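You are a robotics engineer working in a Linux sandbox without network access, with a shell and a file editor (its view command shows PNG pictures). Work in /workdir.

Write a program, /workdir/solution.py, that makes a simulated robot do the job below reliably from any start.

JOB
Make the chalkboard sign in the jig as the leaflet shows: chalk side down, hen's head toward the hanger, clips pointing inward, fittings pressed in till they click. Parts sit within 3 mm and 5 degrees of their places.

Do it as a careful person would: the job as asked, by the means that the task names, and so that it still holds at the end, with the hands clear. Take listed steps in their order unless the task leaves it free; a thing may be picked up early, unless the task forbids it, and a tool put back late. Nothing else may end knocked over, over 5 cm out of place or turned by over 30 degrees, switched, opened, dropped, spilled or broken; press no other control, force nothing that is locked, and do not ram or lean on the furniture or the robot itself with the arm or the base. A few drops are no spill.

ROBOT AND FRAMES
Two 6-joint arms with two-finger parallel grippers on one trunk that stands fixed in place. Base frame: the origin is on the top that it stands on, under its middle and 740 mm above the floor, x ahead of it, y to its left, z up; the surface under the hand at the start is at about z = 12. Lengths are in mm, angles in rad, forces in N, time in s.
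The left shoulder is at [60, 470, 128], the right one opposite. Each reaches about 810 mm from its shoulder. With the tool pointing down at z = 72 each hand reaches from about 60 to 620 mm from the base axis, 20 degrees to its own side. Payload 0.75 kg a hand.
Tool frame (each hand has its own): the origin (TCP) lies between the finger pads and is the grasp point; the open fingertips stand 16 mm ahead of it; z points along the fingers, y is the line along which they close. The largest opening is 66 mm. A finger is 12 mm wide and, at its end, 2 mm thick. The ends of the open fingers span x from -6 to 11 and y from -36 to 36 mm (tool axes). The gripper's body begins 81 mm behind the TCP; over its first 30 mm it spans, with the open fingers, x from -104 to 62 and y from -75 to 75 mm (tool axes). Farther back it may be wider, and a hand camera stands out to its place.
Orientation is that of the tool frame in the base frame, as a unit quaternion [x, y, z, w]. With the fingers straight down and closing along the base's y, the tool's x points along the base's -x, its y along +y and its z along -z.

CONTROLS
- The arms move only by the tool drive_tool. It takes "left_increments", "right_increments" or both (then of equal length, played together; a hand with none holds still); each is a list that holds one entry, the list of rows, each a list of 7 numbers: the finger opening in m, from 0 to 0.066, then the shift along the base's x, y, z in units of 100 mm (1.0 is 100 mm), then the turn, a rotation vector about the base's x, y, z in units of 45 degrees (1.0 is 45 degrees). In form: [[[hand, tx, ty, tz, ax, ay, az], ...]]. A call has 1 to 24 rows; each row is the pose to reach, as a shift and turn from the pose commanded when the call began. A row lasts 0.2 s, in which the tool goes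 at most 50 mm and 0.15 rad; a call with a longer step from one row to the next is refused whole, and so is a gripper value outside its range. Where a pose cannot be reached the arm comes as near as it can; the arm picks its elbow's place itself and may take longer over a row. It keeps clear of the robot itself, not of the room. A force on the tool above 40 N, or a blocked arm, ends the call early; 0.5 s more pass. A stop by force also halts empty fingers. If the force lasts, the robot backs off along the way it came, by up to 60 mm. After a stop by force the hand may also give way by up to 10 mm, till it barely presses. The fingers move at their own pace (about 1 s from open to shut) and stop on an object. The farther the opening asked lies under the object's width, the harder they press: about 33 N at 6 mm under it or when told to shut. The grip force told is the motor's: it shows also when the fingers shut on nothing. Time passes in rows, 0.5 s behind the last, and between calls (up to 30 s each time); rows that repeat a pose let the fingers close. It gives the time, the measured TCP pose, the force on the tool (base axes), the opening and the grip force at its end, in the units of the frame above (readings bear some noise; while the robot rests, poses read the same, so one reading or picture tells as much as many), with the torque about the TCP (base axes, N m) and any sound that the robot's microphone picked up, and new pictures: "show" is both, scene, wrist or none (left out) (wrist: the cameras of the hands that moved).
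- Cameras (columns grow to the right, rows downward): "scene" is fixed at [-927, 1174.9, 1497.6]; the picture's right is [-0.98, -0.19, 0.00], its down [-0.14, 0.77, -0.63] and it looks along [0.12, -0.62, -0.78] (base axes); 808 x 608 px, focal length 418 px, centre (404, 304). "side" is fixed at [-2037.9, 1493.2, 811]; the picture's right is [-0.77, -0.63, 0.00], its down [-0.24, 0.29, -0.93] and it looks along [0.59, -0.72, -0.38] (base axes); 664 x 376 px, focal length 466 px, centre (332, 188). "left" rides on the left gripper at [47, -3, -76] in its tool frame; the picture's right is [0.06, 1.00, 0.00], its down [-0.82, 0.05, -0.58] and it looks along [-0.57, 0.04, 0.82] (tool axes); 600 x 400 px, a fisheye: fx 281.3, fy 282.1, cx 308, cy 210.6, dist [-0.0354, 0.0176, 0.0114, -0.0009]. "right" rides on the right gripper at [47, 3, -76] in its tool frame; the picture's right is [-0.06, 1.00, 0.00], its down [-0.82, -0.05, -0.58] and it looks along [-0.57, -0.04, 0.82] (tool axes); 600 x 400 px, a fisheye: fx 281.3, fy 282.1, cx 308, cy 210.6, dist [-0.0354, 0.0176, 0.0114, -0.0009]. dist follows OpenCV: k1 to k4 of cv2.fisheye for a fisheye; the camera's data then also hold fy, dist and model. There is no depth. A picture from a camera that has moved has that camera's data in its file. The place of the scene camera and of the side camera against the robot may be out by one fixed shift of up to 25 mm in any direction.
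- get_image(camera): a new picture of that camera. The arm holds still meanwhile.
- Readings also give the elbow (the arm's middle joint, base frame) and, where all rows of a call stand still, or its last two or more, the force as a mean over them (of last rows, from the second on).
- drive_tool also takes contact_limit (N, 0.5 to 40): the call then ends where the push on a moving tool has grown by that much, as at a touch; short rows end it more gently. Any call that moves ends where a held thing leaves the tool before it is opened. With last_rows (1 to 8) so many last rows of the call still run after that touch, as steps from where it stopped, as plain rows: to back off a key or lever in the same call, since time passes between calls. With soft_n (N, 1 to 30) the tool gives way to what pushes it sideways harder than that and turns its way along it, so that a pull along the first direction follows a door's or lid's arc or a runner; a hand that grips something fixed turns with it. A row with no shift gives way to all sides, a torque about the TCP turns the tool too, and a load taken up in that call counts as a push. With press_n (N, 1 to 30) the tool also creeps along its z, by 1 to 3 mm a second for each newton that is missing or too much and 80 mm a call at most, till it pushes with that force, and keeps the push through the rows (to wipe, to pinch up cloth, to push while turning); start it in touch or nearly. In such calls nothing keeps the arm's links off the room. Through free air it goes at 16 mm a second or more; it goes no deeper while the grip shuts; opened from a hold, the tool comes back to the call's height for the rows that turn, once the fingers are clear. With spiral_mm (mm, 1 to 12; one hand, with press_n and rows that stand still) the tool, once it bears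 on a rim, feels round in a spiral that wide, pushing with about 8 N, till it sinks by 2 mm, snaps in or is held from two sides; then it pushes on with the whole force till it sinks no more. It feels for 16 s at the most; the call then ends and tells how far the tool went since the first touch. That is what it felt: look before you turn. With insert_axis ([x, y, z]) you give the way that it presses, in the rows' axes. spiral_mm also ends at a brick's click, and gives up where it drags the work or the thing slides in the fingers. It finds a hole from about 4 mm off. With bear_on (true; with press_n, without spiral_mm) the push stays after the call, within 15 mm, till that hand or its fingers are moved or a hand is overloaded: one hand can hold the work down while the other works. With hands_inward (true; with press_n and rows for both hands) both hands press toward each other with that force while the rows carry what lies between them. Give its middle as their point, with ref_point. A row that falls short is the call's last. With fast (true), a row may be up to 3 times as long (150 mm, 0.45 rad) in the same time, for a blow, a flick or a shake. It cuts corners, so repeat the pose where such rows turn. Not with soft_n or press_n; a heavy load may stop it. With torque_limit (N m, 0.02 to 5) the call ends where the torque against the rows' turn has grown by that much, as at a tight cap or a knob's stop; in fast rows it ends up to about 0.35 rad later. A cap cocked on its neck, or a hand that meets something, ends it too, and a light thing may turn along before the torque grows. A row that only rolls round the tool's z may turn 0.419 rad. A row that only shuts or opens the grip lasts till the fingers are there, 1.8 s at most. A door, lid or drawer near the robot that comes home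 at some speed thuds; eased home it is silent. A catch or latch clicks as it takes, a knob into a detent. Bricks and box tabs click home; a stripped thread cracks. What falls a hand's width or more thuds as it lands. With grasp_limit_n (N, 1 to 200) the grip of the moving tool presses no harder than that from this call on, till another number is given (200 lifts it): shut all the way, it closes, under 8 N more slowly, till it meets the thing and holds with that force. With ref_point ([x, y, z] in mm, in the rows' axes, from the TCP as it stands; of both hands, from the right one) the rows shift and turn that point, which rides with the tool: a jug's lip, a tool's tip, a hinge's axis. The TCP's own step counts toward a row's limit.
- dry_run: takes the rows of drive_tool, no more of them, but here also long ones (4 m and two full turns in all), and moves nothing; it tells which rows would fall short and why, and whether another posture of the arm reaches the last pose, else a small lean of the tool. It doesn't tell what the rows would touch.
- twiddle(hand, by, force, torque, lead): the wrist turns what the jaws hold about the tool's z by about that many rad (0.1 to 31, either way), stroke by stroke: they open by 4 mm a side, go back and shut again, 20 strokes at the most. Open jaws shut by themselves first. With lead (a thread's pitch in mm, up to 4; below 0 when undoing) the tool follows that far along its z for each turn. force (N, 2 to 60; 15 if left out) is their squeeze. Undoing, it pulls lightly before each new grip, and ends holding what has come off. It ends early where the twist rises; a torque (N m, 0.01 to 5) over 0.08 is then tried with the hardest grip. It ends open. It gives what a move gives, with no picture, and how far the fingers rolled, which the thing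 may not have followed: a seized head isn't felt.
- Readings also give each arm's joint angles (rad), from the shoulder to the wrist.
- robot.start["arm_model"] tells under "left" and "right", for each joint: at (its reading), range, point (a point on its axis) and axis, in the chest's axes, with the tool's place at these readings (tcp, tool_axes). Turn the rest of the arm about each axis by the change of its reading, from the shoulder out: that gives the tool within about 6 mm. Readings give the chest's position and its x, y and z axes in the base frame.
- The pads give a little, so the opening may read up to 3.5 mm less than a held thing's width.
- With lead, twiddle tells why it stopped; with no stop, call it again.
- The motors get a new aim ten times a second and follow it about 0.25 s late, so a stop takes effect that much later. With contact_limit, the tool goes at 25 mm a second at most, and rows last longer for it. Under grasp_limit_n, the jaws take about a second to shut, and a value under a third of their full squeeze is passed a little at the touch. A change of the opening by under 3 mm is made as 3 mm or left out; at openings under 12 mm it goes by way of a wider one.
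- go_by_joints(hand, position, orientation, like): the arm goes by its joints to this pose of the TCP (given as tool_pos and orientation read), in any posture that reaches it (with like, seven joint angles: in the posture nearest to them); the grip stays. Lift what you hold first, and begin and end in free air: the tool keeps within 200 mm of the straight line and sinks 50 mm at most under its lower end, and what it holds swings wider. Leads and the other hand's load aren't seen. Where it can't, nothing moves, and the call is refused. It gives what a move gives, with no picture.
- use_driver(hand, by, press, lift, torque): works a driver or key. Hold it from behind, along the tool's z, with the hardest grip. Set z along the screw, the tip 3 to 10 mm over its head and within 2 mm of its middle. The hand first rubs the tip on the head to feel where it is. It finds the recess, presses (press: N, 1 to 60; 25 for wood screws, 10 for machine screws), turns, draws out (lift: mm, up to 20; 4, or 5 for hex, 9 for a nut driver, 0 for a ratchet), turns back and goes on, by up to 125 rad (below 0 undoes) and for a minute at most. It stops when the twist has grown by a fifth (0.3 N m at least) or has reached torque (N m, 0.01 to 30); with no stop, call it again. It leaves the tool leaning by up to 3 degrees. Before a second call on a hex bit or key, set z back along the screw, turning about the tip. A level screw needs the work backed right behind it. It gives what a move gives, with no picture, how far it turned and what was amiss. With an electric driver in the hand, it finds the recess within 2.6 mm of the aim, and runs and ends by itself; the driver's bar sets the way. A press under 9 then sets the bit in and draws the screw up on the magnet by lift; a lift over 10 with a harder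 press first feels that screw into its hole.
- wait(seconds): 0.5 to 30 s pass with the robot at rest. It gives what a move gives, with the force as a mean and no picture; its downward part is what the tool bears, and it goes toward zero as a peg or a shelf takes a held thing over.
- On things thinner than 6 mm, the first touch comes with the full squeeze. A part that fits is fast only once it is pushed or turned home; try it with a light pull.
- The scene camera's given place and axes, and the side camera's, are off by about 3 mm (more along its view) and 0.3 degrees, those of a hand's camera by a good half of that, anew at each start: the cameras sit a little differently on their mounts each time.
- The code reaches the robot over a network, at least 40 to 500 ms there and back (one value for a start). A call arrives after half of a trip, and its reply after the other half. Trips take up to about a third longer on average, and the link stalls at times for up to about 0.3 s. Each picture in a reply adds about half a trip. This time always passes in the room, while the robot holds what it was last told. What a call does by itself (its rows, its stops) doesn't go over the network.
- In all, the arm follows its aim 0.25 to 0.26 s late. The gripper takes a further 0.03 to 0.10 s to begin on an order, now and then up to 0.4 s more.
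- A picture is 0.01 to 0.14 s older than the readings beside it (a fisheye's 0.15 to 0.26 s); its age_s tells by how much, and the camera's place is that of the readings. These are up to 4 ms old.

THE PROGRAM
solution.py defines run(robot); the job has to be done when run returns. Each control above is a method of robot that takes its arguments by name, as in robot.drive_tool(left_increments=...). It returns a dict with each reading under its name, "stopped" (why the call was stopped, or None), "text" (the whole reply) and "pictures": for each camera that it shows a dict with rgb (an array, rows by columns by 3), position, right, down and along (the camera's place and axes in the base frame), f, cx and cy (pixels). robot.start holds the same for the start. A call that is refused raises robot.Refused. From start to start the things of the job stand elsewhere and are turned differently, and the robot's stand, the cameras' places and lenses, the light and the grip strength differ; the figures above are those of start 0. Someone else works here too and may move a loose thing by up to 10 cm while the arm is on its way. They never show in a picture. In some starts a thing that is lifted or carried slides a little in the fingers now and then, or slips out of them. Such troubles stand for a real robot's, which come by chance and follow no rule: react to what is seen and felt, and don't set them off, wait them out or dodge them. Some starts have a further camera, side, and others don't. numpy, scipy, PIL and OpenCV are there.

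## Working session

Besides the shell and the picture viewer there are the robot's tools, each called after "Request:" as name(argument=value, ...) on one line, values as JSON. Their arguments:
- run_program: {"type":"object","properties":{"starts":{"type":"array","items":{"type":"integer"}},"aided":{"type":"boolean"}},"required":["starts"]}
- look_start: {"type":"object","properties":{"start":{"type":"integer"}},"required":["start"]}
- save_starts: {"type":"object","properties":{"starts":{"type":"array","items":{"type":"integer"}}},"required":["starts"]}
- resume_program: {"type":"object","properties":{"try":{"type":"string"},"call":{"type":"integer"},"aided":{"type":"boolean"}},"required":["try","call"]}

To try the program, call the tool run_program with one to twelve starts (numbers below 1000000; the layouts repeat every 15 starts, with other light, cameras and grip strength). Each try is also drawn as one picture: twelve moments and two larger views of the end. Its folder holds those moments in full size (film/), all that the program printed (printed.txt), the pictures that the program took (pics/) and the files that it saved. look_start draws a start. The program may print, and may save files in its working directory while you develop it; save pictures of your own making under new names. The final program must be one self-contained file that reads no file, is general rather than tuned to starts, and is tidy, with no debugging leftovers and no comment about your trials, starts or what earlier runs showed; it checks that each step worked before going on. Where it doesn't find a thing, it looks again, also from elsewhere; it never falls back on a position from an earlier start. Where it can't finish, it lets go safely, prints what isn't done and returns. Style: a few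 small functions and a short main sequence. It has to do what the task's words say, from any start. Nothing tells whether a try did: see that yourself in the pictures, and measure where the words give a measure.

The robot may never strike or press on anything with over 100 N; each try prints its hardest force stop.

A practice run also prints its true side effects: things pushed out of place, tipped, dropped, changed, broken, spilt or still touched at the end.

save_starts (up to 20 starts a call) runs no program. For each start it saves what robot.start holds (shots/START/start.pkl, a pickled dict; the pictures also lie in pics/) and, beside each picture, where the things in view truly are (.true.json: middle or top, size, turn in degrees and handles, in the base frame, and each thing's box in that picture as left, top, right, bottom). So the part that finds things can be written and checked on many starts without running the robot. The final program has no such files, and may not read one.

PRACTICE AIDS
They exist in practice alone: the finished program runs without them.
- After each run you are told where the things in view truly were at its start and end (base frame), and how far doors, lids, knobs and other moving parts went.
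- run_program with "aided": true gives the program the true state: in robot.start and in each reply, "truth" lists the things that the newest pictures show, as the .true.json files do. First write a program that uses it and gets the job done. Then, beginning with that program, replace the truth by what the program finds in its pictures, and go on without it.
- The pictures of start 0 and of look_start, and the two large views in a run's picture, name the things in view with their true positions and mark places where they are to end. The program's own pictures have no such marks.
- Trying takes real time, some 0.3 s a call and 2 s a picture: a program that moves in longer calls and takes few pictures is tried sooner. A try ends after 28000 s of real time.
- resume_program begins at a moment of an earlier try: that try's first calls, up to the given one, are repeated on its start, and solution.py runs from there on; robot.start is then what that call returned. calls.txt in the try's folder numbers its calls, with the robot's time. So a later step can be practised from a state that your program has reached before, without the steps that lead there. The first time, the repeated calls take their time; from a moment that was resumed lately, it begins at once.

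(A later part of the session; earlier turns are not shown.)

```bash
cd /workdir; cat > tools_list.py <<'E'
import json,glob,pickle,sys
import numpy as np
for s in range(15):
    th={}
    for f in glob.glob(f'shots/{s}/pics/*.true.json'):
        d=json.load(open(f))
        for t in d['things']:
            th[(t['name'],tuple(t['centre']))]=t
        ex={k:v for k,v in d.items() if k not in('things','time_s')}
        if ex: print(ex)
    st=pickle.load(open(f'shots/{s}/start.pkl','rb'))
    print('==',s,st['left_tool_pos'],st['right_tool_pos'],st['chest position'],list(st['pictures']))
    for k,t in sorted(th.items()):
        print('  ',t['name'],t['centre'],t['size'],t['yaw'],t['tilt'],t['foot_top_z'],{k:v for k,v in t.items() if k not in('name','centre','size','yaw','tilt','foot_top_z','box')})
E
python3 tools_list.py; python3 -c "
import pickle
d=pickle.load(open('shots/0/start.pkl','rb'))
for k,v in d.items():
    if k!='pictures': print(k,v)
for k,v in d['pictures'].items(): print(k,{a:b for a,b in v.items() if a!='rgb'})
"
```

```text
== 0 [364.0, 204.0, 216.8] [285.7, -42.8, 237.2] [0.2, 0.1, 127.8] ['scene', 'right', 'left', 'side']
   bow tie joiner [102.0, -245.0, 11.0] [39.0, 39.0, 21.0] 71.0 0 [0.0, 21.0] {}
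   bow tie joiner [168.0, 118.0, 11.0] [39.0, 39.0, 21.0] 172.0 0 [0.0, 21.0] {}
   bow tie joiner [201.0, -307.0, 11.0] [39.0, 39.0, 21.0] 153.0 0 [0.0, 21.0] {}
   bow tie joiner [393.0, -370.0, 11.0] [39.0, 39.0, 21.0] 75.0 0 [0.0, 21.0] {}
   hanger rail [465.0, 405.0, 11.0] [209.0, 38.0, 22.0] -87.0 0 [0.0, 22.0] {}
   hen chalkboard [475.0, -185.0, 78.0] [204.0, 144.0, 4.0] -90.0 90 [6.0, 150.0] {}
   leaflet [634.0, 130.0, 133.0] [420.0, 193.0, 265.0] -90.0 0 [0.0, 265.0] {}
   long rail [203.0, 437.0, 11.0] [269.0, 38.0, 22.0] 91.0 0 [0.0, 22.0] {}
   long rail [345.0, 469.0, 11.0] [269.0, 38.0, 22.0] -78.0 0 [0.0, 22.0] {}
   orange pumpkin slat [305.0, -413.0, 78.0] [82.0, 6.0, 141.0] 0.0 0 [7.0, 148.0] {}
   picture hanger [491.0, -48.0, 11.0] [55.0, 13.0, 21.0] -172.0 0 [0.0, 21.0] {}
   retaining clip [170.0, -176.0, 7.0] [14.0, 32.0, 23.0] 88.0 90 [0.0, 14.0] {}
   retaining clip [425.0, -169.0, 7.0] [14.0, 32.0, 23.0] -53.0 90 [0.0, 14.0] {}
   retaining clip [427.0, -246.0, 7.0] [14.0, 32.0, 23.0] -25.0 90 [0.0, 14.0] {}
   retaining clip [600.0, -115.0, 7.0] [14.0, 32.0, 23.0] 79.0 90 [0.0, 14.0] {}
   short rail [560.0, 490.0, 11.0] [209.0, 38.0, 22.0] -105.0 0 [0.0, 22.0] {}
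== 1 [348.4, 54.3, 215.9] [343.9, -302.6, 239.5] [0.1, 0.1, 127.9] ['scene', 'right', 'left', 'side']
   bow tie joiner [184.0, -20.0, 11.0] [39.0, 39.0, 21.0] -64.0 0 [0.0, 21.0] {}
   bow tie joiner [429.0, -226.0, 11.0] [39.0, 39.0, 21.0] -67.0 0 [0.0, 21.0] {}
   bow tie joiner [433.0, -449.0, 11.0] [39.0, 39.0, 21.0] 129.0 0 [0.0, 21.0] {}
   bow tie joiner [599.0, -338.0, 11.0] [39.0, 39.0, 21.0] -136.0 0 [0.0, 21.0] {}
   cream pumpkin slat [305.0, -554.0, 78.0] [82.0, 6.0, 141.0] 0.0 0 [7.0, 148.0] {}
   hanger rail [481.0, 297.0, 11.0] [209.0, 38.0, 22.0] 94.0 0 [0.0, 22.0] {}
   hen chalkboard [475.0, -285.0, 78.0] [204.0, 144.0, 4.0] -90.0 90 [6.0, 150.0] {}
   long rail [172.0, 251.0, 11.0] [269.0, 38.0, 22.0] 88.0 0 [0.0, 22.0] {}
   long rail [401.0, 362.0, 11.0] [269.0, 38.0, 22.0] -92.0 0 [0.0, 22.0] {}
   orange pumpkin slat [305.0, -513.0, 78.0] [82.0, 6.0, 141.0] 0.0 0 [7.0, 148.0] {}
   picture hanger [420.0, -304.0, 13.0] [55.0, 13.0, 21.0] -16.0 7 [-1.0, 27.0] {}
   retaining clip [108.0, -235.0, 7.0] [14.0, 32.0, 23.0] 66.0 90 [0.0, 14.0] {}
   retaining clip [109.0, -174.0, 7.0] [14.0, 32.0, 23.0] 100.0 90 [0.0, 14.0] {}
   retaining clip [276.0, -463.0, 7.0] [14.0, 32.0, 23.0] -176.0 90 [0.0, 14.0] {}
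   retaining clip [631.0, -239.0, 7.0] [14.0, 32.0, 23.0] -141.0 90 [0.0, 14.0] {}
   short rail [257.0, 324.0, 11.0] [209.0, 38.0, 22.0] -102.0 0 [0.0, 22.0] {}
== 2 [343.6, 79.6, 215.9] [294.8, -195.6, 308.9] [-0.1, 0.1, 128.1] ['scene', 'right', 'left', 'side']
   bow tie joiner [122.0, -9.0, 11.0] [39.0, 39.0, 21.0] 1.0 0 [0.0, 21.0] {}
   bow tie joiner [195.0, -282.0, 11.0] [39.0, 39.0, 21.0] 35.0 0 [0.0, 21.0] {}
   bow tie joiner [322.0, -424.0, 11.0] [39.0, 39.0, 21.0] 140.0 0 [0.0, 21.0] {}
   bow tie joiner [409.0, -146.0, 9.0] [39.0, 39.0, 21.0] 127.0 90 [-19.0, 36.0] {}
   hanger rail [593.0, 361.0, 11.0] [209.0, 38.0, 22.0] 3.0 0 [0.0, 22.0] {}
   hen chalkboard [475.0, -285.0, 78.0] [204.0, 144.0, 4.0] -90.0 90 [6.0, 150.0] {}
   leaflet [619.0, 59.0, 133.0] [420.0, 193.0, 265.0] -88.0 0 [0.0, 265.0] {}
   long rail [248.0, 367.0, 11.0] [269.0, 38.0, 22.0] -88.0 0 [0.0, 22.0] {}
   long rail [344.0, 341.0, 11.0] [269.0, 38.0, 22.0] -80.0 0 [0.0, 22.0] {}
   orange pumpkin slat [305.0, -513.0, 78.0] [82.0, 6.0, 141.0] 0.0 0 [7.0, 148.0] {}
   picture hanger [484.0, -150.0, 11.0] [55.0, 13.0, 21.0] -132.0 180 [0.0, 21.0] {}
   retaining clip [184.0, -44.0, 7.0] [14.0, 32.0, 23.0] 42.0 90 [0.0, 14.0] {}
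   retaining clip [241.0, -449.0, 16.0] [14.0, 32.0, 23.0] 3.0 90 [0.0, 32.0] {}
   retaining clip [282.0, -136.0, 7.0] [14.0, 32.0, 23.0] -65.0 90 [0.0, 14.0] {}
   retaining clip [598.0, -183.0, 7.0] [14.0, 32.0, 23.0] 127.0 90 [0.0, 14.0] {}
   short rail [78.0, 216.0, 11.0] [209.0, 38.0, 22.0] 138.0 0 [0.0, 22.0] {}
== 3 [342.5, 83.2, 215.5] [358.3, -213.1, 217.6] [0.1, -0.0, 127.8] ['scene', 'right', 'left', 'side']
   bow tie joiner [90.0, -300.0, 11.0] [39.0, 39.0, 21.0] 42.0 0 [0.0, 21.0] {}
   bow tie joiner [132.0, -20.0, 11.0] [39.0, 39.0, 21.0] -140.0 0 [0.0, 21.0] {}
   bow tie joiner [340.0, -142.0, 15.0] [39.0, 39.0, 21.0] -114.0 6 [2.0, 28.0] {}
   bow tie joiner [472.0, -324.0, 11.0] [39.0, 39.0, 21.0] -29.0 0 [0.0, 21.0] {}
   hanger rail [507.0, 340.0, 11.0] [209.0, 38.0, 22.0] 12.0 0 [0.0, 22.0] {}
   hen chalkboard [425.0, -285.0, 78.0] [204.0, 144.0, 4.0] -90.0 90 [6.0, 150.0] {}
   leaflet [566.0, 44.0, 133.0] [420.0, 193.0, 265.0] -87.0 0 [0.0, 265.0] {}
   long rail [46.0, 234.0, 11.0] [269.0, 38.0, 22.0] 57.0 0 [0.0, 22.0] {}
   long rail [331.0, 379.0, 11.0] [269.0, 38.0, 22.0] -89.0 0 [0.0, 22.0] {}
   orange pumpkin slat [255.0, -520.0, 78.0] [82.0, 6.0, 141.0] 0.0 6 [7.0, 148.0] {}
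   picture hanger [64.0, -208.0, 11.0] [55.0, 13.0, 21.0] -39.0 0 [0.0, 21.0] {}
   retaining clip [155.0, -350.0, 7.0] [14.0, 32.0, 23.0] 76.0 90 [0.0, 14.0] {}
   retaining clip [366.0, -365.0, 7.0] [14.0, 32.0, 23.0] -156.0 90 [0.0, 14.0] {}
   retaining clip [490.0, -202.0, 7.0] [14.0, 32.0, 23.0] 81.0 90 [0.0, 14.0] {}
   retaining clip [562.0, -263.0, 7.0] [14.0, 32.0, 23.0] -76.0 90 [0.0, 14.0] {}
   short rail [237.0, 401.0, 11.0] [209.0, 38.0, 22.0] 86.0 0 [0.0, 22.0] {}
== 4 [366.6, 200.1, 216.8] [341.0, -89.2, 216.1] [-0.0, 0.0, 128.0] ['scene', 'right', 'left', 'side']
   bow tie joiner [81.0, -209.0, 11.0] [39.0, 39.0, 21.0] -174.0 0 [0.0, 21.0] {}
   bow tie joiner [92.0, -86.0, 11.0] [39.0, 39.0, 21.0] -69.0 0 [0.0, 21.0] {}
   bow tie joiner [183.0, -161.0, 11.0] [39.0, 39.0, 21.0] 100.0 180 [0.0, 21.0] {}
   bow tie joiner [407.0, -135.0, 11.0] [39.0, 39.0, 21.0] -56.0 0 [0.0, 21.0] {}
   hanger rail [528.0, 387.0, 11.0] [209.0, 38.0, 22.0] -67.0 0 [0.0, 22.0] {}
   hen chalkboard [475.0, -285.0, 78.0] [204.0, 144.0, 4.0] -90.0 90 [6.0, 150.0] {}
   leaflet [615.0, 43.0, 133.0] [420.0, 193.0, 265.0] -90.0 0 [0.0, 265.0] {}
   long rail [276.0, 380.0, 11.0] [269.0, 38.0, 22.0] 103.0 0 [0.0, 22.0] {}
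   long rail [399.0, 380.0, 11.0] [269.0, 38.0, 22.0] -90.0 0 [0.0, 22.0] {}
   orange pumpkin slat [305.0, -513.0, 78.0] [82.0, 6.0, 141.0] 0.0 0 [7.0, 148.0] {}
   picture hanger [111.0, -11.0, 11.0] [55.0, 13.0, 21.0] -137.0 0 [0.0, 21.0] {}
   retaining clip [100.0, -271.0, 7.0] [14.0, 32.0, 23.0] 20.0 90 [0.0, 14.0] {}
   retaining clip [345.0, -132.0, 7.0] [14.0, 32.0, 23.0] -123.0 90 [0.0, 14.0] {}
   retaining clip [542.0, -338.0, 7.0] [14.0, 32.0, 23.0] 11.0 90 [0.0, 14.0] {}
   retaining clip [665.0, -217.0, 7.0] [14.0, 32.0, 23.0] -92.0 90 [0.0, 14.0] {}
   short rail [77.0, 228.0, 11.0] [209.0, 38.0, 22.0] 133.0 0 [0.0, 22.0] {}
== 5 [321.8, 340.8, 307.0] [394.8, -609.6, 206.2] [0.0, 0.0, 127.9] ['scene', 'right', 'left', 'side']
   bow tie joiner [116.0, 10.0, 11.0] [39.0, 39.0, 21.0] 73.0 0 [0.0, 21.0] {}
   bow tie joiner [205.0, 62.0, 11.0] [39.0, 39.0, 21.0] 154.0 0 [0.0, 21.0] {}
   bow tie joiner [502.0, 7.0, 9.0] [39.0, 39.0, 21.0] -110.0 90 [-19.0, 36.0] {}
   bow tie joiner [551.0, -240.0, 11.0] [39.0, 39.0, 21.0] 39.0 0 [0.0, 21.0] {}
   cream pumpkin slat [305.0, -636.0, 78.0] [82.0, 6.0, 141.0] 0.0 0 [7.0, 148.0] {}
   hanger rail [509.0, 378.0, 11.0] [209.0, 38.0, 22.0] -81.0 0 [0.0, 22.0] {}
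   hen chalkboard [475.0, -285.0, 78.0] [204.0, 144.0, 4.0] -90.0 90 [6.0, 150.0] {}
   long rail [127.0, 269.0, 11.0] [269.0, 38.0, 22.0] -137.0 0 [0.0, 22.0] {}
   long rail [387.0, 356.0, 11.0] [269.0, 38.0, 22.0] -95.0 0 [0.0, 22.0] {}
   orange pumpkin slat [305.0, -595.0, 78.0] [82.0, 6.0, 141.0] 0.0 0 [7.0, 148.0] {}
   picture hanger [209.0, -425.0, 11.0] [55.0, 13.0, 21.0] -12.0 0 [0.0, 21.0] {}
   retaining clip [179.0, -106.0, 7.0] [14.0, 32.0, 23.0] 120.0 90 [0.0, 14.0] {}
   retaining clip [409.0, -461.0, 7.0] [14.0, 32.0, 23.0] 97.0 90 [0.0, 14.0] {}
   retaining clip [444.0, -221.0, 8.0] [14.0, 32.0, 23.0] -21.0 31 [-10.0, 26.0] {}
   short rail [306.0, 310.0, 11.0] [209.0, 38.0, 22.0] -91.0 0 [0.0, 22.0] {}
   threaded post [425.0, -650.0, 83.0] [19.0, 19.0, 153.0] -90.0 0 [6.0, 159.0] {}
== 6 [364.7, 272.9, 217.7] [347.1, -61.7, 215.5] [0.1, -0.0, 128.0] ['scene', 'right', 'left', 'side']
   bow tie joiner [119.0, 22.0, 11.0] [39.0, 39.0, 21.0] -143.0 0 [0.0, 21.0] {}
   bow tie joiner [346.0, -330.0, 7.0] [39.0, 39.0, 21.0] 115.0 56 [-21.0, 36.0] {}
   bow tie joiner [418.0, -223.0, 11.0] [39.0, 39.0, 21.0] 0.0 0 [0.0, 21.0] {}
   bow tie joiner [424.0, -135.0, 11.0] [39.0, 39.0, 21.0] 139.0 0 [0.0, 21.0] {}
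   hanger rail [570.0, 495.0, 11.0] [209.0, 38.0, 22.0] 123.0 0 [0.0, 22.0] {}
   hen chalkboard [475.0, -185.0, 78.0] [204.0, 144.0, 4.0] -90.0 90 [6.0, 150.0] {}
   leaflet [599.0, 152.0, 133.0] [420.0, 193.0, 265.0] -87.0 0 [0.0, 265.0] {}
   long rail [211.0, 491.0, 11.0] [269.0, 38.0, 22.0] -96.0 0 [0.0, 22.0] {}
   long rail [390.0, 439.0, 11.0] [269.0, 38.0, 22.0] -88.0 0 [0.0, 22.0] {}
   orange pumpkin slat [305.0, -413.0, 78.0] [82.0, 6.0, 141.0] 0.0 0 [7.0, 148.0] {}
   picture hanger [608.0, -189.0, 11.0] [55.0, 13.0, 21.0] 80.0 0 [0.0, 21.0] {}
   retaining clip [64.0, -183.0, 7.0] [14.0, 32.0, 23.0] -104.0 90 [0.0, 14.0] {}
   retaining clip [112.0, -221.0, 7.0] [14.0, 32.0, 23.0] 66.0 90 [0.0, 14.0] {}
   retaining clip [136.0, -324.0, 7.0] [14.0, 32.0, 23.0] 132.0 90 [0.0, 14.0] {}
   retaining clip [544.0, -100.0, 7.0] [14.0, 32.0, 23.0] 108.0 90 [0.0, 14.0] {}
   short rail [300.0, 436.0, 11.0] [209.0, 38.0, 22.0] -82.0 0 [0.0, 22.0] {}
== 7 [329.1, 126.4, 240.0] [327.5, -131.4, 216.7] [-0.0, 0.1, 128.0] ['scene', 'right', 'left', 'side']
   bow tie joiner [59.0, -231.0, 11.0] [39.0, 39.0, 21.0] -10.0 0 [0.0, 21.0] {}
   bow tie joiner [200.0, -165.0, 9.0] [39.0, 39.0, 21.0] -158.0 90 [-19.0, 36.0] {}
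   bow tie joiner [201.0, -422.0, 11.0] [39.0, 39.0, 21.0] 6.0 180 [0.0, 21.0] {}
   bow tie joiner [564.0, -221.0, 11.0] [39.0, 39.0, 21.0] -175.0 0 [0.0, 21.0] {}
   cream pumpkin slat [305.0, -554.0, 78.0] [82.0, 6.0, 141.0] 0.0 0 [7.0, 148.0] {}
   hanger rail [456.0, 381.0, 11.0] [209.0, 38.0, 22.0] -64.0 0 [0.0, 22.0] {}
   hen chalkboard [475.0, -285.0, 78.0] [204.0, 144.0, 4.0] -90.0 90 [6.0, 150.0] {}
   leaflet [634.0, 30.0, 133.0] [420.0, 193.0, 265.0] -90.0 0 [0.0, 265.0] {}
   long rail [120.0, 34.0, 11.0] [269.0, 38.0, 22.0] -88.0 0 [0.0, 22.0] {}
   long rail [345.0, 372.0, 11.0] [269.0, 38.0, 22.0] -85.0 0 [0.0, 22.0] {}
   orange pumpkin slat [305.0, -513.0, 78.0] [82.0, 6.0, 141.0] 0.0 0 [7.0, 148.0] {}
   picture hanger [424.0, -202.0, 11.0] [55.0, 13.0, 21.0] 128.0 0 [0.0, 21.0] {}
   retaining clip [189.0, -38.0, 7.0] [14.0, 32.0, 23.0] -115.0 90 [0.0, 14.0] {}
   retaining clip [216.0, -453.0, 7.0] [14.0, 32.0, 23.0] 35.0 90 [0.0, 14.0] {}
   retaining clip [526.0, -109.0, 7.0] [14.0, 32.0, 23.0] -69.0 90 [0.0, 14.0] {}
   short rail [248.0, 318.0, 11.0] [209.0, 38.0, 22.0] 80.0 0 [0.0, 22.0] {}
== 8 [307.2, 430.9, 329.4] [395.6, -470.9, 203.4] [0.1, 0.0, 128.0] ['scene', 'right', 'left', 'side']
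   bow tie joiner [51.0, -115.0, 11.0] [39.0, 39.0, 21.0] -102.0 0 [0.0, 21.0] {}
   bow tie joiner [64.0, -331.0, 11.0] [39.0, 39.0, 21.0] -10.0 0 [0.0, 21.0] {}
   bow tie joiner [154.0, 18.0, 11.0] [39.0, 39.0, 21.0] -21.0 0 [0.0, 21.0] {}
   bow tie joiner [386.0, -25.0, 11.0] [39.0, 39.0, 21.0] 86.0 0 [0.0, 21.0] {}
   hanger rail [6.0, 249.0, 11.0] [209.0, 38.0, 22.0] 66.0 0 [0.0, 22.0] {}
   hen chalkboard [425.0, -135.0, 78.0] [204.0, 144.0, 4.0] -90.0 90 [6.0, 150.0] {}
   long rail [205.0, 519.0, 11.0] [269.0, 38.0, 22.0] -88.0 0 [0.0, 22.0] {}
   long rail [511.0, 547.0, 11.0] [269.0, 38.0, 22.0] -61.0 0 [0.0, 22.0] {}
   orange pumpkin slat [256.0, -451.0, 78.0] [82.0, 6.0, 141.0] 0.0 5 [7.0, 148.0] {}
   picture hanger [503.0, -247.0, 11.0] [55.0, 13.0, 21.0] -145.0 0 [0.0, 21.0] {}
   retaining clip [87.0, 124.0, 7.0] [14.0, 32.0, 23.0] 5.0 90 [0.0, 14.0] {}
   retaining clip [122.0, 175.0, 7.0] [14.0, 32.0, 23.0] -95.0 90 [0.0, 14.0] {}
   retaining clip [380.0, -169.0, 7.0] [14.0, 32.0, 23.0] 4.0 90 [0.0, 14.0] {}
   retaining clip [420.0, -296.0, 7.0] [14.0, 32.0, 23.0] -169.0 90 [0.0, 14.0] {}
   short rail [359.0, 516.0, 11.0] [209.0, 38.0, 22.0] -98.0 0 [0.0, 22.0] {}
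   threaded post [375.0, -500.0, 83.0] [19.0, 19.0, 153.0] -90.0 0 [6.0, 159.0] {}
== 9 [337.5, 101.8, 216.5] [309.8, -168.5, 254.3] [-0.0, 0.1, 127.9] ['scene', 'right', 'left', 'side']
   bow tie joiner [118.0, -280.0, 11.0] [39.0, 39.0, 21.0] 77.0 0 [0.0, 21.0] {}
   bow tie joiner [191.0, -402.0, 11.0] [39.0, 39.0, 21.0] -120.0 0 [0.0, 21.0] {}
   bow tie joiner [212.0, -141.0, 11.0] [39.0, 39.0, 21.0] -53.0 0 [0.0, 21.0] {}
   bow tie joiner [392.0, -427.0, 13.0] [39.0, 39.0, 21.0] -138.0 12 [-3.0, 29.0] {}
   cream pumpkin slat [305.0, -554.0, 78.0] [82.0, 6.0, 141.0] 0.0 0 [7.0, 148.0] {}
   hanger rail [444.0, 305.0, 11.0] [209.0, 38.0, 22.0] -91.0 0 [0.0, 22.0] {}
   hen chalkboard [475.0, -285.0, 78.0] [204.0, 144.0, 4.0] -90.0 90 [6.0, 150.0] {}
   leaflet [593.0, 81.0, 133.0] [420.0, 193.0, 265.0] -92.0 0 [0.0, 265.0] {}
   long rail [59.0, 222.0, 11.0] [269.0, 38.0, 22.0] 64.0 0 [0.0, 22.0] {}
   long rail [387.0, 355.0, 11.0] [269.0, 38.0, 22.0] -90.0 0 [0.0, 22.0] {}
   orange pumpkin slat [305.0, -513.0, 78.0] [82.0, 6.0, 141.0] 0.0 0 [7.0, 148.0] {}
   picture hanger [270.0, -463.0, 11.0] [55.0, 13.0, 21.0] -43.0 0 [0.0, 21.0] {}
   retaining clip [276.0, -141.0, 7.0] [14.0, 32.0, 23.0] 160.0 90 [0.0, 14.0] {}
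   retaining clip [413.0, -275.0, 7.0] [14.0, 32.0, 23.0] 147.0 90 [0.0, 14.0] {}
   retaining clip [455.0, -157.0, 12.0] [14.0, 32.0, 23.0] -150.0 180 [0.0, 23.0] {}
   short rail [223.0, 301.0, 11.0] [209.0, 38.0, 22.0] -110.0 0 [0.0, 22.0] {}
== 10 [330.8, 122.6, 267.0] [308.2, -171.5, 251.1] [0.1, 0.1, 128.0] ['scene', 'right', 'left', 'side']
   bow tie joiner [87.0, -187.0, 11.0] [39.0, 39.0, 21.0] 78.0 0 [0.0, 21.0] {}
   bow tie joiner [363.0, -435.0, 11.0] [39.0, 39.0, 21.0] 25.0 0 [0.0, 21.0] {}
   bow tie joiner [422.0, -175.0, 11.0] [39.0, 39.0, 21.0] -155.0 0 [0.0, 21.0] {}
   bow tie joiner [432.0, -377.0, 11.0] [39.0, 39.0, 21.0] -45.0 0 [0.0, 21.0] {}
   cream pumpkin slat [305.0, -554.0, 78.0] [82.0, 6.0, 141.0] 0.0 0 [7.0, 148.0] {}
   hanger rail [502.0, 350.0, 11.0] [209.0, 38.0, 22.0] 70.0 0 [0.0, 22.0] {}
   hen chalkboard [475.0, -285.0, 78.0] [204.0, 144.0, 4.0] -90.0 90 [6.0, 150.0] {}
   leaflet [630.0, 14.0, 133.0] [420.0, 193.0, 265.0] -90.0 0 [0.0, 265.0] {}
   long rail [200.0, 239.0, 11.0] [269.0, 38.0, 22.0] 74.0 0 [0.0, 22.0] {}
   long rail [377.0, 377.0, 11.0] [269.0, 38.0, 22.0] -91.0 0 [0.0, 22.0] {}
   orange pumpkin slat [305.0, -513.0, 78.0] [82.0, 6.0, 141.0] 0.0 0 [7.0, 148.0] {}
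   picture hanger [210.0, -473.0, 11.0] [55.0, 13.0, 21.0] 112.0 0 [0.0, 21.0] {}
   retaining clip [107.0, -331.0, 7.0] [14.0, 32.0, 23.0] 146.0 90 [0.0, 14.0] {}
   retaining clip [138.0, -132.0, 7.0] [14.0, 32.0, 23.0] 71.0 90 [0.0, 14.0] {}
   retaining clip [499.0, -25.0, 7.0] [14.0, 32.0, 23.0] 72.0 90 [0.0, 14.0] {}
   short rail [306.0, 386.0, 11.0] [209.0, 38.0, 22.0] -96.0 0 [0.0, 22.0] {}
== 11 [333.3, 114.2, 216.4] [317.4, -155.6, 276.9] [-0.1, -0.1, 127.9] ['scene', 'right', 'left', 'side']
   bow tie joiner [165.0, -276.0, 11.0] [39.0, 39.0, 21.0] 85.0 0 [0.0, 21.0] {}
   bow tie joiner [205.0, -27.0, 11.0] [39.0, 39.0, 21.0] -113.0 0 [0.0, 21.0] {}
   bow tie joiner [304.0, -445.0, 11.0] [39.0, 39.0, 21.0] 154.0 180 [0.0, 21.0] {}
   bow tie joiner [479.0, -462.0, 11.0] [39.0, 39.0, 21.0] -12.0 0 [0.0, 21.0] {}
   hanger rail [560.0, 317.0, 11.0] [209.0, 38.0, 22.0] -128.0 0 [0.0, 22.0] {}
   hen chalkboard [475.0, -285.0, 78.0] [204.0, 144.0, 4.0] -90.0 90 [6.0, 150.0] {}
   leaflet [609.0, -67.0, 133.0] [420.0, 193.0, 265.0] -89.0 0 [0.0, 265.0] {}
   long rail [280.0, 399.0, 11.0] [269.0, 38.0, 22.0] -110.0 0 [0.0, 22.0] {}
   long rail [393.0, 339.0, 11.0] [269.0, 38.0, 22.0] -89.0 0 [0.0, 22.0] {}
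   orange pumpkin slat [305.0, -513.0, 78.0] [82.0, 6.0, 141.0] 0.0 0 [7.0, 148.0] {}
   picture hanger [376.0, -285.0, 17.0] [55.0, 13.0, 21.0] -90.0 0 [6.0, 27.0] {}
   retaining clip [133.0, -337.0, 7.0] [14.0, 32.0, 23.0] 148.0 90 [0.0, 14.0] {}
   retaining clip [439.0, -201.0, 7.0] [14.0, 32.0, 23.0] 54.0 90 [0.0, 14.0] {}
   retaining clip [445.0, -160.0, 7.0] [14.0, 32.0, 23.0] -19.0 90 [0.0, 14.0] {}
   retaining clip [446.0, -404.0, 7.0] [14.0, 32.0, 23.0] -65.0 90 [0.0, 14.0] {}
   short rail [108.0, 241.0, 11.0] [209.0, 38.0, 22.0] 95.0 0 [0.0, 22.0] {}
== 12 [305.9, 177.6, 251.5] [320.7, -147.1, 217.1] [0.1, 0.2, 127.8] ['scene', 'right', 'left', 'side']
   bow tie joiner [270.0, -444.0, 11.0] [39.0, 39.0, 21.0] -130.0 0 [0.0, 21.0] {}
   bow tie joiner [342.0, -142.0, 15.0] [39.0, 39.0, 21.0] -144.0 16 [-1.0, 31.0] {}
   bow tie joiner [393.0, -503.0, 11.0] [39.0, 39.0, 21.0] 107.0 0 [0.0, 21.0] {}
   bow tie joiner [424.0, -344.0, 11.0] [39.0, 39.0, 21.0] 30.0 0 [0.0, 21.0] {}
   hanger rail [601.0, 358.0, 11.0] [209.0, 38.0, 22.0] -142.0 0 [0.0, 22.0] {}
   hen chalkboard [475.0, -285.0, 78.0] [204.0, 144.0, 4.0] -90.0 90 [6.0, 150.0] {}
   leaflet [634.0, 30.0, 133.0] [420.0, 193.0, 265.0] -90.0 0 [0.0, 265.0] {}
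   long rail [117.0, 232.0, 11.0] [269.0, 38.0, 22.0] -92.0 0 [0.0, 22.0] {}
   long rail [385.0, 358.0, 11.0] [269.0, 38.0, 22.0] -91.0 0 [0.0, 22.0] {}
   orange pumpkin slat [305.0, -513.0, 78.0] [82.0, 6.0, 141.0] 0.0 0 [7.0, 148.0] {}
   picture hanger [72.0, -225.0, 11.0] [55.0, 13.0, 21.0] 110.0 0 [0.0, 21.0] {}
   retaining clip [140.0, 46.0, 7.0] [14.0, 32.0, 23.0] -126.0 90 [0.0, 14.0] {}
   retaining clip [422.0, -267.0, 7.0] [14.0, 32.0, 23.0] -88.0 90 [0.0, 14.0] {}
   retaining clip [523.0, -11.0, 7.0] [14.0, 32.0, 23.0] -53.0 90 [0.0, 14.0] {}
   retaining clip [560.0, -252.0, 7.0] [14.0, 32.0, 23.0] 180.0 90 [0.0, 14.0] {}
   short rail [214.0, 306.0, 11.0] [209.0, 38.0, 22.0] -84.0 0 [0.0, 22.0] {}
== 13 [327.7, 129.6, 241.9] [329.4, -126.1, 258.4] [0.0, -0.2, 128.0] ['scene', 'right', 'left', 'side']
   bow tie joiner [171.0, -35.0, 11.0] [39.0, 39.0, 21.0] 34.0 0 [0.0, 21.0] {}
   bow tie joiner [203.0, -184.0, 9.0] [39.0, 39.0, 21.0] -111.0 90 [-19.0, 36.0] {}
   bow tie joiner [408.0, -481.0, 11.0] [39.0, 39.0, 21.0] -91.0 0 [0.0, 21.0] {}
   bow tie joiner [434.0, -228.0, 11.0] [39.0, 39.0, 21.0] -170.0 0 [0.0, 21.0] {}
   hanger rail [537.0, 423.0, 11.0] [209.0, 38.0, 22.0] 95.0 0 [0.0, 22.0] {}
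   hen chalkboard [475.0, -285.0, 78.0] [204.0, 144.0, 4.0] -90.0 90 [6.0, 150.0] {}
   leaflet [621.0, 62.0, 133.0] [420.0, 193.0, 265.0] -93.0 0 [0.0, 265.0] {}
   long rail [261.0, 348.0, 11.0] [269.0, 38.0, 22.0] -82.0 0 [0.0, 22.0] {}
   long rail [392.0, 404.0, 11.0] [269.0, 38.0, 22.0] -103.0 0 [0.0, 22.0] {}
   orange pumpkin slat [305.0, -513.0, 78.0] [82.0, 6.0, 141.0] 0.0 0 [7.0, 148.0] {}
   picture hanger [520.0, -253.0, 11.0] [55.0, 13.0, 21.0] -47.0 0 [0.0, 21.0] {}
   retaining clip [86.0, -147.0, 7.0] [14.0, 32.0, 23.0] 141.0 90 [0.0, 14.0] {}
   retaining clip [212.0, -143.0, 7.0] [14.0, 32.0, 23.0] -166.0 90 [0.0, 14.0] {}
   retaining clip [456.0, -140.0, 7.0] [14.0, 32.0, 23.0] 63.0 90 [0.0, 14.0] {}
   short rail [140.0, 257.0, 11.0] [209.0, 38.0, 22.0] 115.0 0 [0.0, 22.0] {}
== 14 [382.7, 281.6, 217.1] [350.2, -43.8, 215.4] [-0.1, -0.0, 128.2] ['scene', 'right', 'left', 'side']
   bow tie joiner [50.0, -231.0, 11.0] [39.0, 39.0, 21.0] -91.0 0 [0.0, 21.0] {}
   bow tie joiner [156.0, 61.0, 11.0] [39.0, 39.0, 21.0] -135.0 0 [0.0, 21.0] {}
   bow tie joiner [373.0, -382.0, 9.0] [39.0, 39.0, 21.0] 152.0 90 [-19.0, 36.0] {}
   bow tie joiner [601.0, -255.0, 11.0] [39.0, 39.0, 21.0] 14.0 0 [0.0, 21.0] {}
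   hanger rail [490.0, 381.0, 11.0] [209.0, 38.0, 22.0] 133.0 0 [0.0, 22.0] {}
   hen chalkboard [425.0, -285.0, 78.0] [204.0, 144.0, 4.0] -90.0 90 [6.0, 150.0] {}
   leaflet [584.0, 30.0, 133.0] [420.0, 193.0, 265.0] -90.0 0 [0.0, 265.0] {}
   long rail [201.0, 364.0, 11.0] [269.0, 38.0, 22.0] -90.0 0 [0.0, 22.0] {}
   long rail [308.0, 370.0, 11.0] [269.0, 38.0, 22.0] 80.0 0 [0.0, 22.0] {}
   picture hanger [9.0, -99.0, 11.0] [55.0, 13.0, 21.0] 1.0 0 [0.0, 21.0] {}
   retaining clip [73.0, -300.0, 7.0] [14.0, 32.0, 23.0] 92.0 90 [0.0, 14.0] {}
   retaining clip [431.0, -159.0, 7.0] [14.0, 32.0, 23.0] -125.0 90 [0.0, 14.0] {}
   retaining clip [457.0, -74.0, 7.0] [14.0, 32.0, 23.0] -4.0 90 [0.0, 14.0] {}
   retaining clip [482.0, -233.0, 7.0] [14.0, 32.0, 23.0] 6.0 90 [0.0, 14.0] {}
   short rail [74.0, 216.0, 11.0] [209.0, 38.0, 22.0] 67.0 0 [0.0, 22.0] {}
stopped None
text time: 0.0
left_tool_pos: [364.0, 204.0, 216.8]
left_orientation: [0.002, 1.0, 0.005, -0.006]
left_contact_force: [0.2, 0.0, -0.7]
left_moment: [0.01, -0.01, -0.01]
left_gripper_width: 66.1
left_gripper_force: 0.1
left_joint angles: [0.719, 0.162, 0.0, 1.403, 0.0, 1.593, 0.716]
left_elbow: [141.0, 399.0, 415.0]
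right_tool_pos: [285.7, -42.8, 237.2]
right_orientation: [-0.002, 1.0, -0.007, -0.004]
right_contact_force: [0.5, -0.5, 0.1]
right_moment: [-0.03, -0.02, -0.04]
right_gripper_width: 66.1
right_gripper_force: 0.0
right_joint angles: [1.086, 0.499, 0.0, 0.822, 0.002, 1.838, 1.08]
right_elbow: [150.9, -297.1, 363.1]
chest position: [0.2, 0.1, 127.8]
chest axes: [[1.0, -0.0002, 0.0], [0.0002, 1.0, 0.0], [0.0, 0.0, 1.0]]
time 0.0
left_tool_pos [364.0, 204.0, 216.8]
left_orientation [0.002, 1.0, 0.005, -0.006]
left_contact_force [0.2, 0.0, -0.7]
left_moment [0.01, -0.01, -0.01]
left_gripper_width 66.1
left_gripper_force 0.1
left_joint angles [0.719, 0.162, 0.0, 1.403, 0.0, 1.593, 0.716]
left_elbow [141.0, 399.0, 415.0]
right_tool_pos [285.7, -42.8, 237.2]
right_orientation [-0.002, 1.0, -0.007, -0.004]
right_contact_force [0.5, -0.5, 0.1]
right_moment [-0.03, -0.02, -0.04]
right_gripper_width 66.1
right_gripper_force 0.0
right_joint angles [1.086, 0.499, 0.0, 0.822, 0.002, 1.838, 1.08]
right_elbow [150.9, -297.1, 363.1]
chest position [0.2, 0.1, 127.8]
chest axes [[1.0, -0.0002, 0.0], [0.0002, 1.0, 0.0], [0.0, 0.0, 1.0]]
arm_model {'left': {'at': [0.7189, 0.16179, 0.0, 1.40272, -0.00017, 1.59383, 0.71506], 'range': [[-3.05433, 3.05433], [-1.81514, 1.22173], [0.0, 0.0], [0.03491, 3.10669], [-3.05433, 3.05433], [-1.8326, 2.19911], [-3.05433, 3.05433]], 'point': [[60.0, 470.0, -48.0], [60.0, 470.0, 0.0], [60.0, 470.0, 0.0], [140.6, 399.5, 286.5], [291.1, 267.8, 287.8], [366.3, 201.9, 288.5], [365.0, 203.1, 183.7]], 'axis': [[0.0, 0.0, -1.0], [0.6585, 0.7525, 0.0], [0.0, 0.0, 0.0], [0.6585, 0.7525, 0.0], [-0.7525, 0.6585, -0.0064], [0.6585, 0.7525, 0.0002], [0.0124, -0.0111, 0.9999]], 'slides': [False, False, False, False, False, False, False], 'tcp': [363.9, 204.1, 88.7], 'tool_axes':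 [[-0.9999, 0.0029, 0.0116], [0.003, 0.9999, 0.0111], [-0.0116, 0.0111, -0.9999]]}, 'right': {'at': [1.08472, 0.49882, 0.0, 0.82257, 0.00105, 1.83713, 1.08106], 'range': [[-3.05433, 3.05433], [-1.81514, 1.22173], [0.0, 0.0], [0.03491, 3.10669], [-3.05433, 3.05433], [-1.8326, 2.19911], [-3.05433, 3.05433]], 'point': [[60.0, -470.0, -48.0], [60.0, -470.0, 0.0], [60.0, -470.0, 0.0], [151.5, -296.9, 235.0], [242.0, -125.5, 284.3], [287.3, -39.8, 309.0], [286.4, -41.3, 204.3]], 'axis': [[0.0, 0.0, 1.0], [-0.8842, 0.4672, 0.0], [0.0, 0.0, 0.0], [-0.8842, 0.4672, 0.0], [0.4527, 0.8569, 0.2467], [-0.8843, 0.4669, 0.0011], [-0.0089, -0.0146, -0.9999]], 'slides': [False, False, False, False, False, False, False], 'tcp': [285.6, -42.7, 109.3], 'tool_axes': [[-1.0, -0.0032, 0.0081], [-0.0033, 0.9999, -0.0145], [-0.0081, -0.0146, -0.9999]]}}
scene {'position': array([-927. , 1174.9, 1497.6]), 'right': array([-0.9827, -0.1851,  0.    ]), 'down': array([-0.1442,  0.7655, -0.627 ]), 'along': array([ 0.1161, -0.6162, -0.779 ]), 'f': 417.7, 'cx': 404.0, 'cy': 304.0, 'age_s': 0.044}
right {'position': array([240.4, -39.6, 314.1]), 'right': array([ 0.0554,  0.9984, -0.0158]), 'down': array([ 0.8212, -0.0365,  0.5695]), 'along': array([ 0.5679, -0.0446, -0.8218]), 'f': 281.3, 'cx': 308.0, 'cy': 210.6, 'fy': 282.1, 'dist': array([-0.0354,  0.0176,  0.0114, -0.0009]), 'model': 'fisheye', 'age_s': 0.184}
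left {'position': array([319.1, 200.8, 292.4]), 'right': array([-0.058 ,  0.9982,  0.0111]), 'down': array([0.8232, 0.0415, 0.5664]), 'along': array([ 0.5648,  0.0419, -0.8241]), 'f': 281.3, 'cx': 308.0, 'cy': 210.6, 'fy': 282.1, 'dist': array([-0.0354,  0.0176,  0.0114, -0.0009]), 'model': 'fisheye', 'age_s': 0.159}
side {'position': array([-2037.9,  1493.2,   811. ]), 'right': array([-0.7728, -0.6346,  0.    ]), 'down': array([-0.24  ,  0.2923, -0.9257]), 'along': array([ 0.5875, -0.7154, -0.3782]), 'f': 466.4, 'cx': 332.0, 'cy': 188.0, 'age_s': 0.047}
```

```bash
cd /workdir; mkdir -p v; python3 -c "
from PIL import Image
im=Image.open('shots/0/pics/000_scene.png').crop((20,100,340,420)).resize((1280,1280),Image.LANCZOS);im.save('v/a.png')
im=Image.open('shots/0/pics/000_right.png').rotate(180).resize((1500,1000),Image.LANCZOS);im.save('v/b.png')
"
```

```text
(no output)
```

View /workdir/v/a.png

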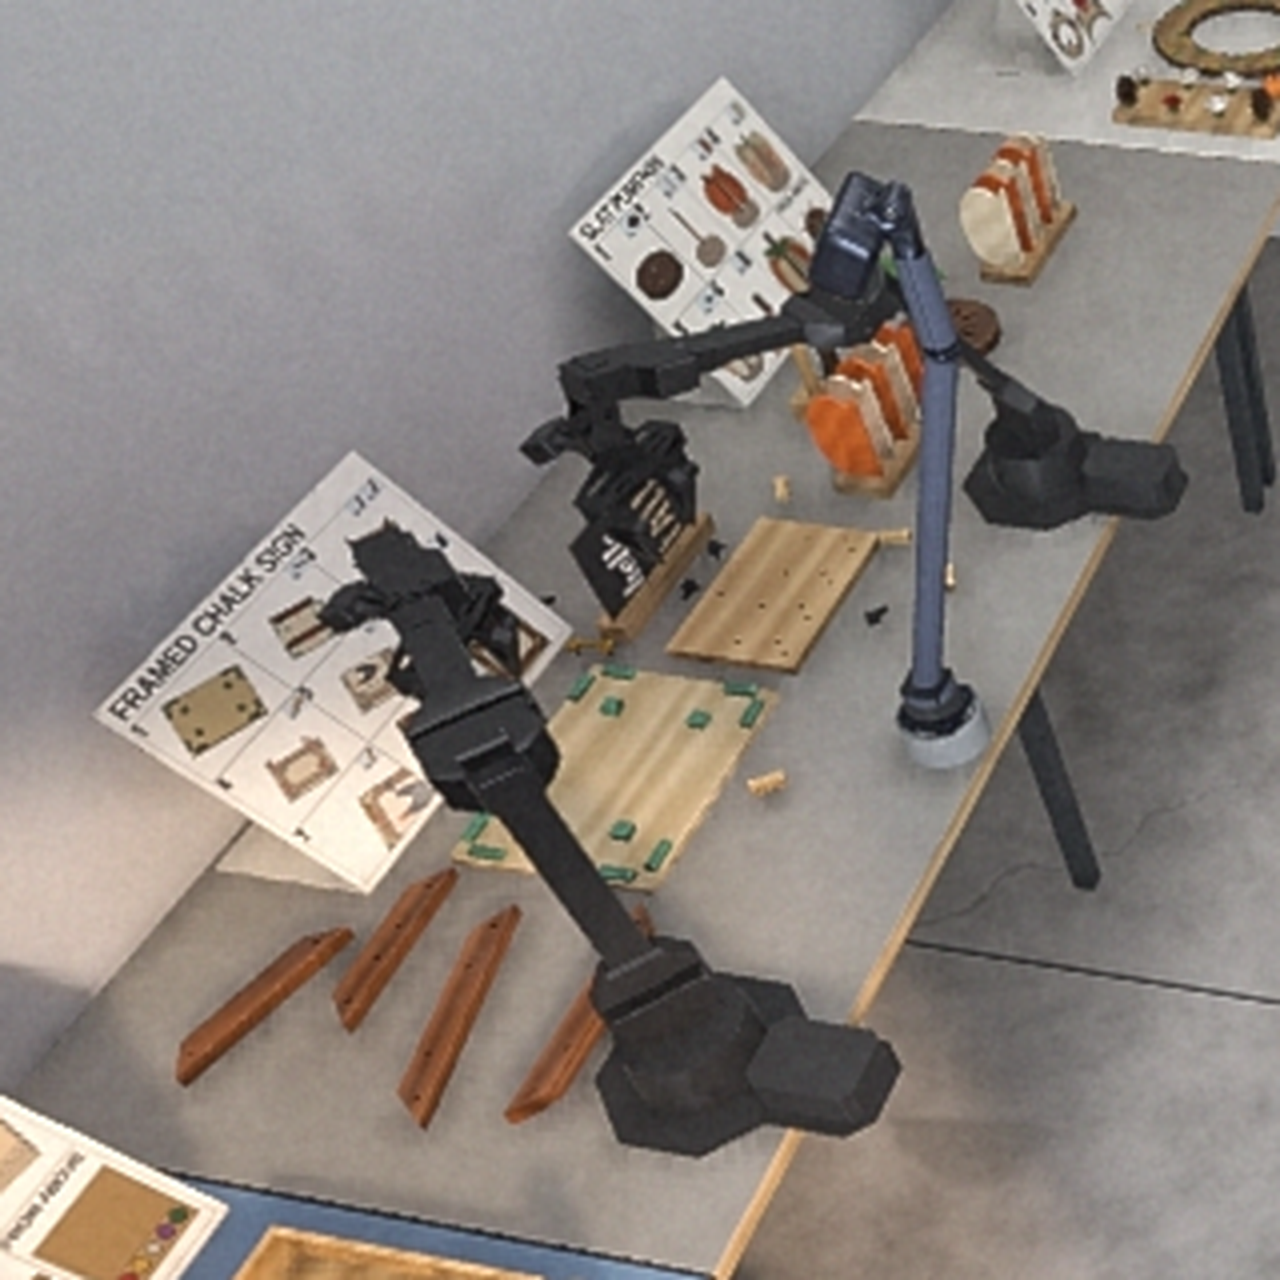

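View /workdir/v/b.png

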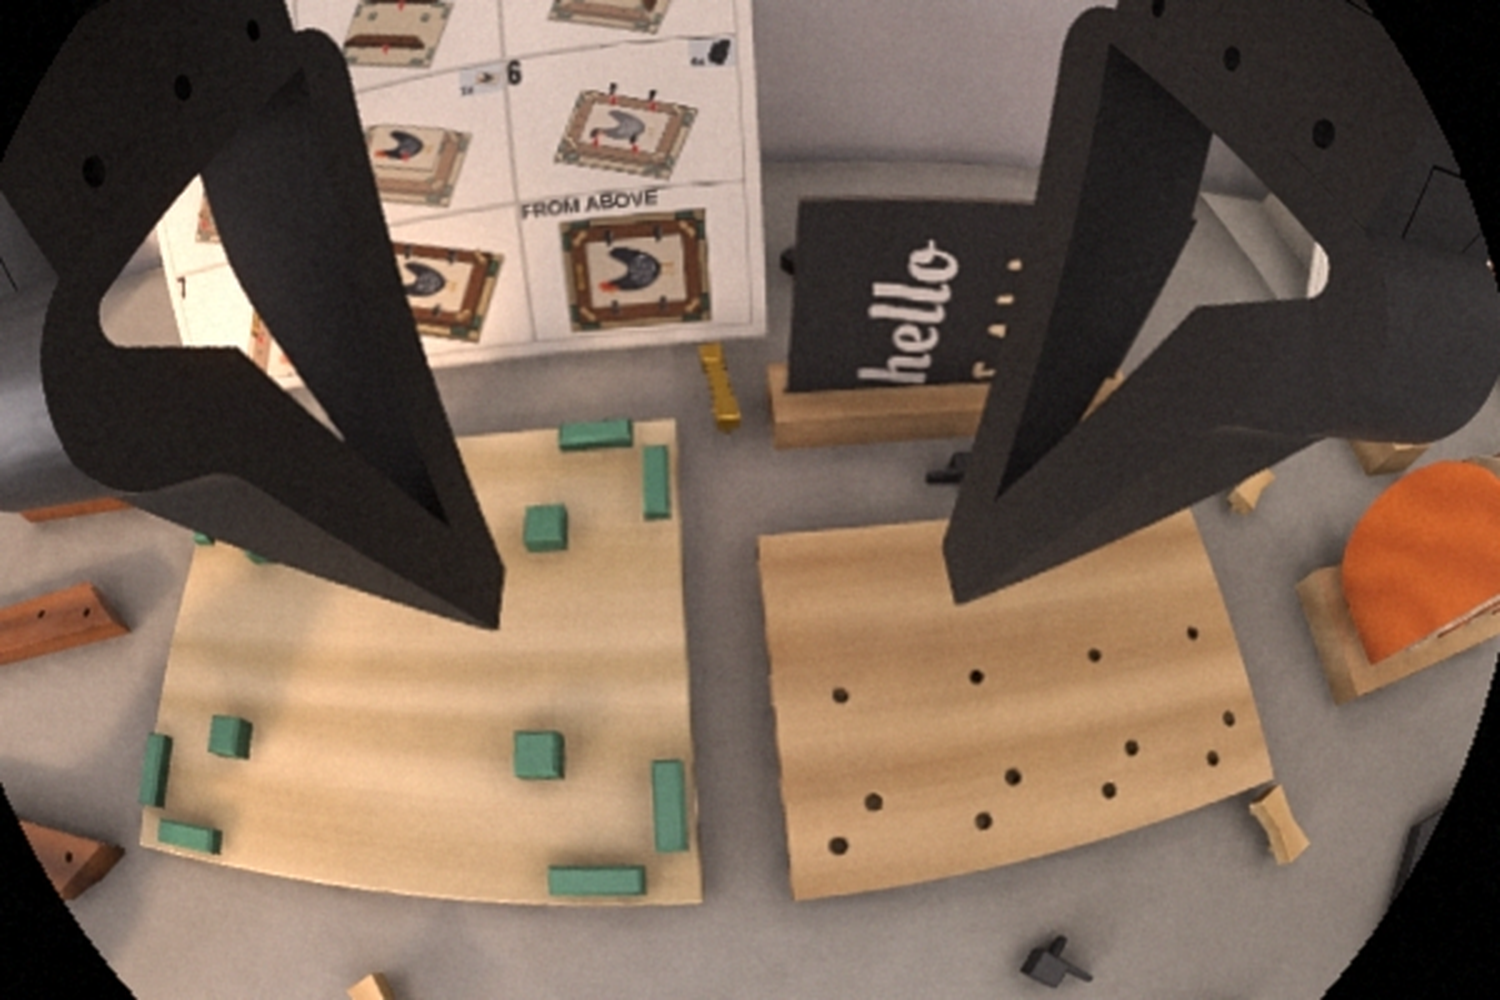

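```bash
cd /workdir; mkdir -p dev; cat > dev/base0.py <<'E'
import numpy as np, os, sys, pickle
from scipy.spatial.transform import Rotation as Rot
DOWN=np.array([[-1.,0,0],[0,1,0],[0,0,-1]])
def rv(v): return Rot.from_rotvec(v).as_matrix()
def Rz(a): return rv([0,0,np.radians(a)])
def Ry(a): return rv([0,np.radians(a),0])
def Rx(a): return rv([np.radians(a),0,0])
class B:
    def __init__(s,robot):
        s.r=robot; s.last=robot.start; s.open={'left':66,'right':66}
    def pose(s,h):
        return np.array(s.last[h+'_tool_pos']),Rot.from_quat(s.last[h+'_orientation']).as_matrix()
    def move(s,h,p=None,R=None,open=None,hold=1,step=40,**kw):
        p0,R0=s.pose(h)
        if open is not None: s.open[h]=open
        d=np.zeros(3) if p is None else np.array(p,float)-p0
        w=np.zeros(3) if R is None else Rot.from_matrix(R@R0.T).as_rotvec()
        n=max(1,int(np.ceil(max(np.linalg.norm(d)/step,np.linalg.norm(w)/0.13))))
        k=int(np.ceil(n/22)); m=int(np.ceil(n/k))
        for j in range(k):
            rows=[[s.open[h]/1000,*(d/k*(i+1)/m/100),*(w/k*(i+1)/m/(np.pi/4))] for i in range(m)]
            rows+=[rows[-1]]*hold
            s.last=s.r.drive_tool(**{h+'_increments':[[list(map(float,r)) for r in rows]]},**kw)
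            if s.last['stopped']: print('STOP',s.last['text']); break
        return s.last
E
cat dev/base0.py - > solution.py <<'E'
def run(robot):
    b=B(robot)
    print(os.getcwd(), os.listdir('.'), os.path.exists('/workdir/dev/base0.py'), os.cpu_count(), sys.version)
    print([a for a in dir(robot) if not a.startswith('_')])
    b.move('right',[250,-250,300])
    R=Ry(-45)@DOWN
    for y in (260,130,0):
        for x,z in ((500,115),(560,195),(610,265)):
            r=b.move('left',[x,y,z],R)
            robot.get_image(camera='left')
    print(r['text'])
    print(r.keys())
    r=robot.get_image(camera='scene'); print(r.keys(), r['text'])
    print(r.get('truth'))
E
```

```text
(no output)
```

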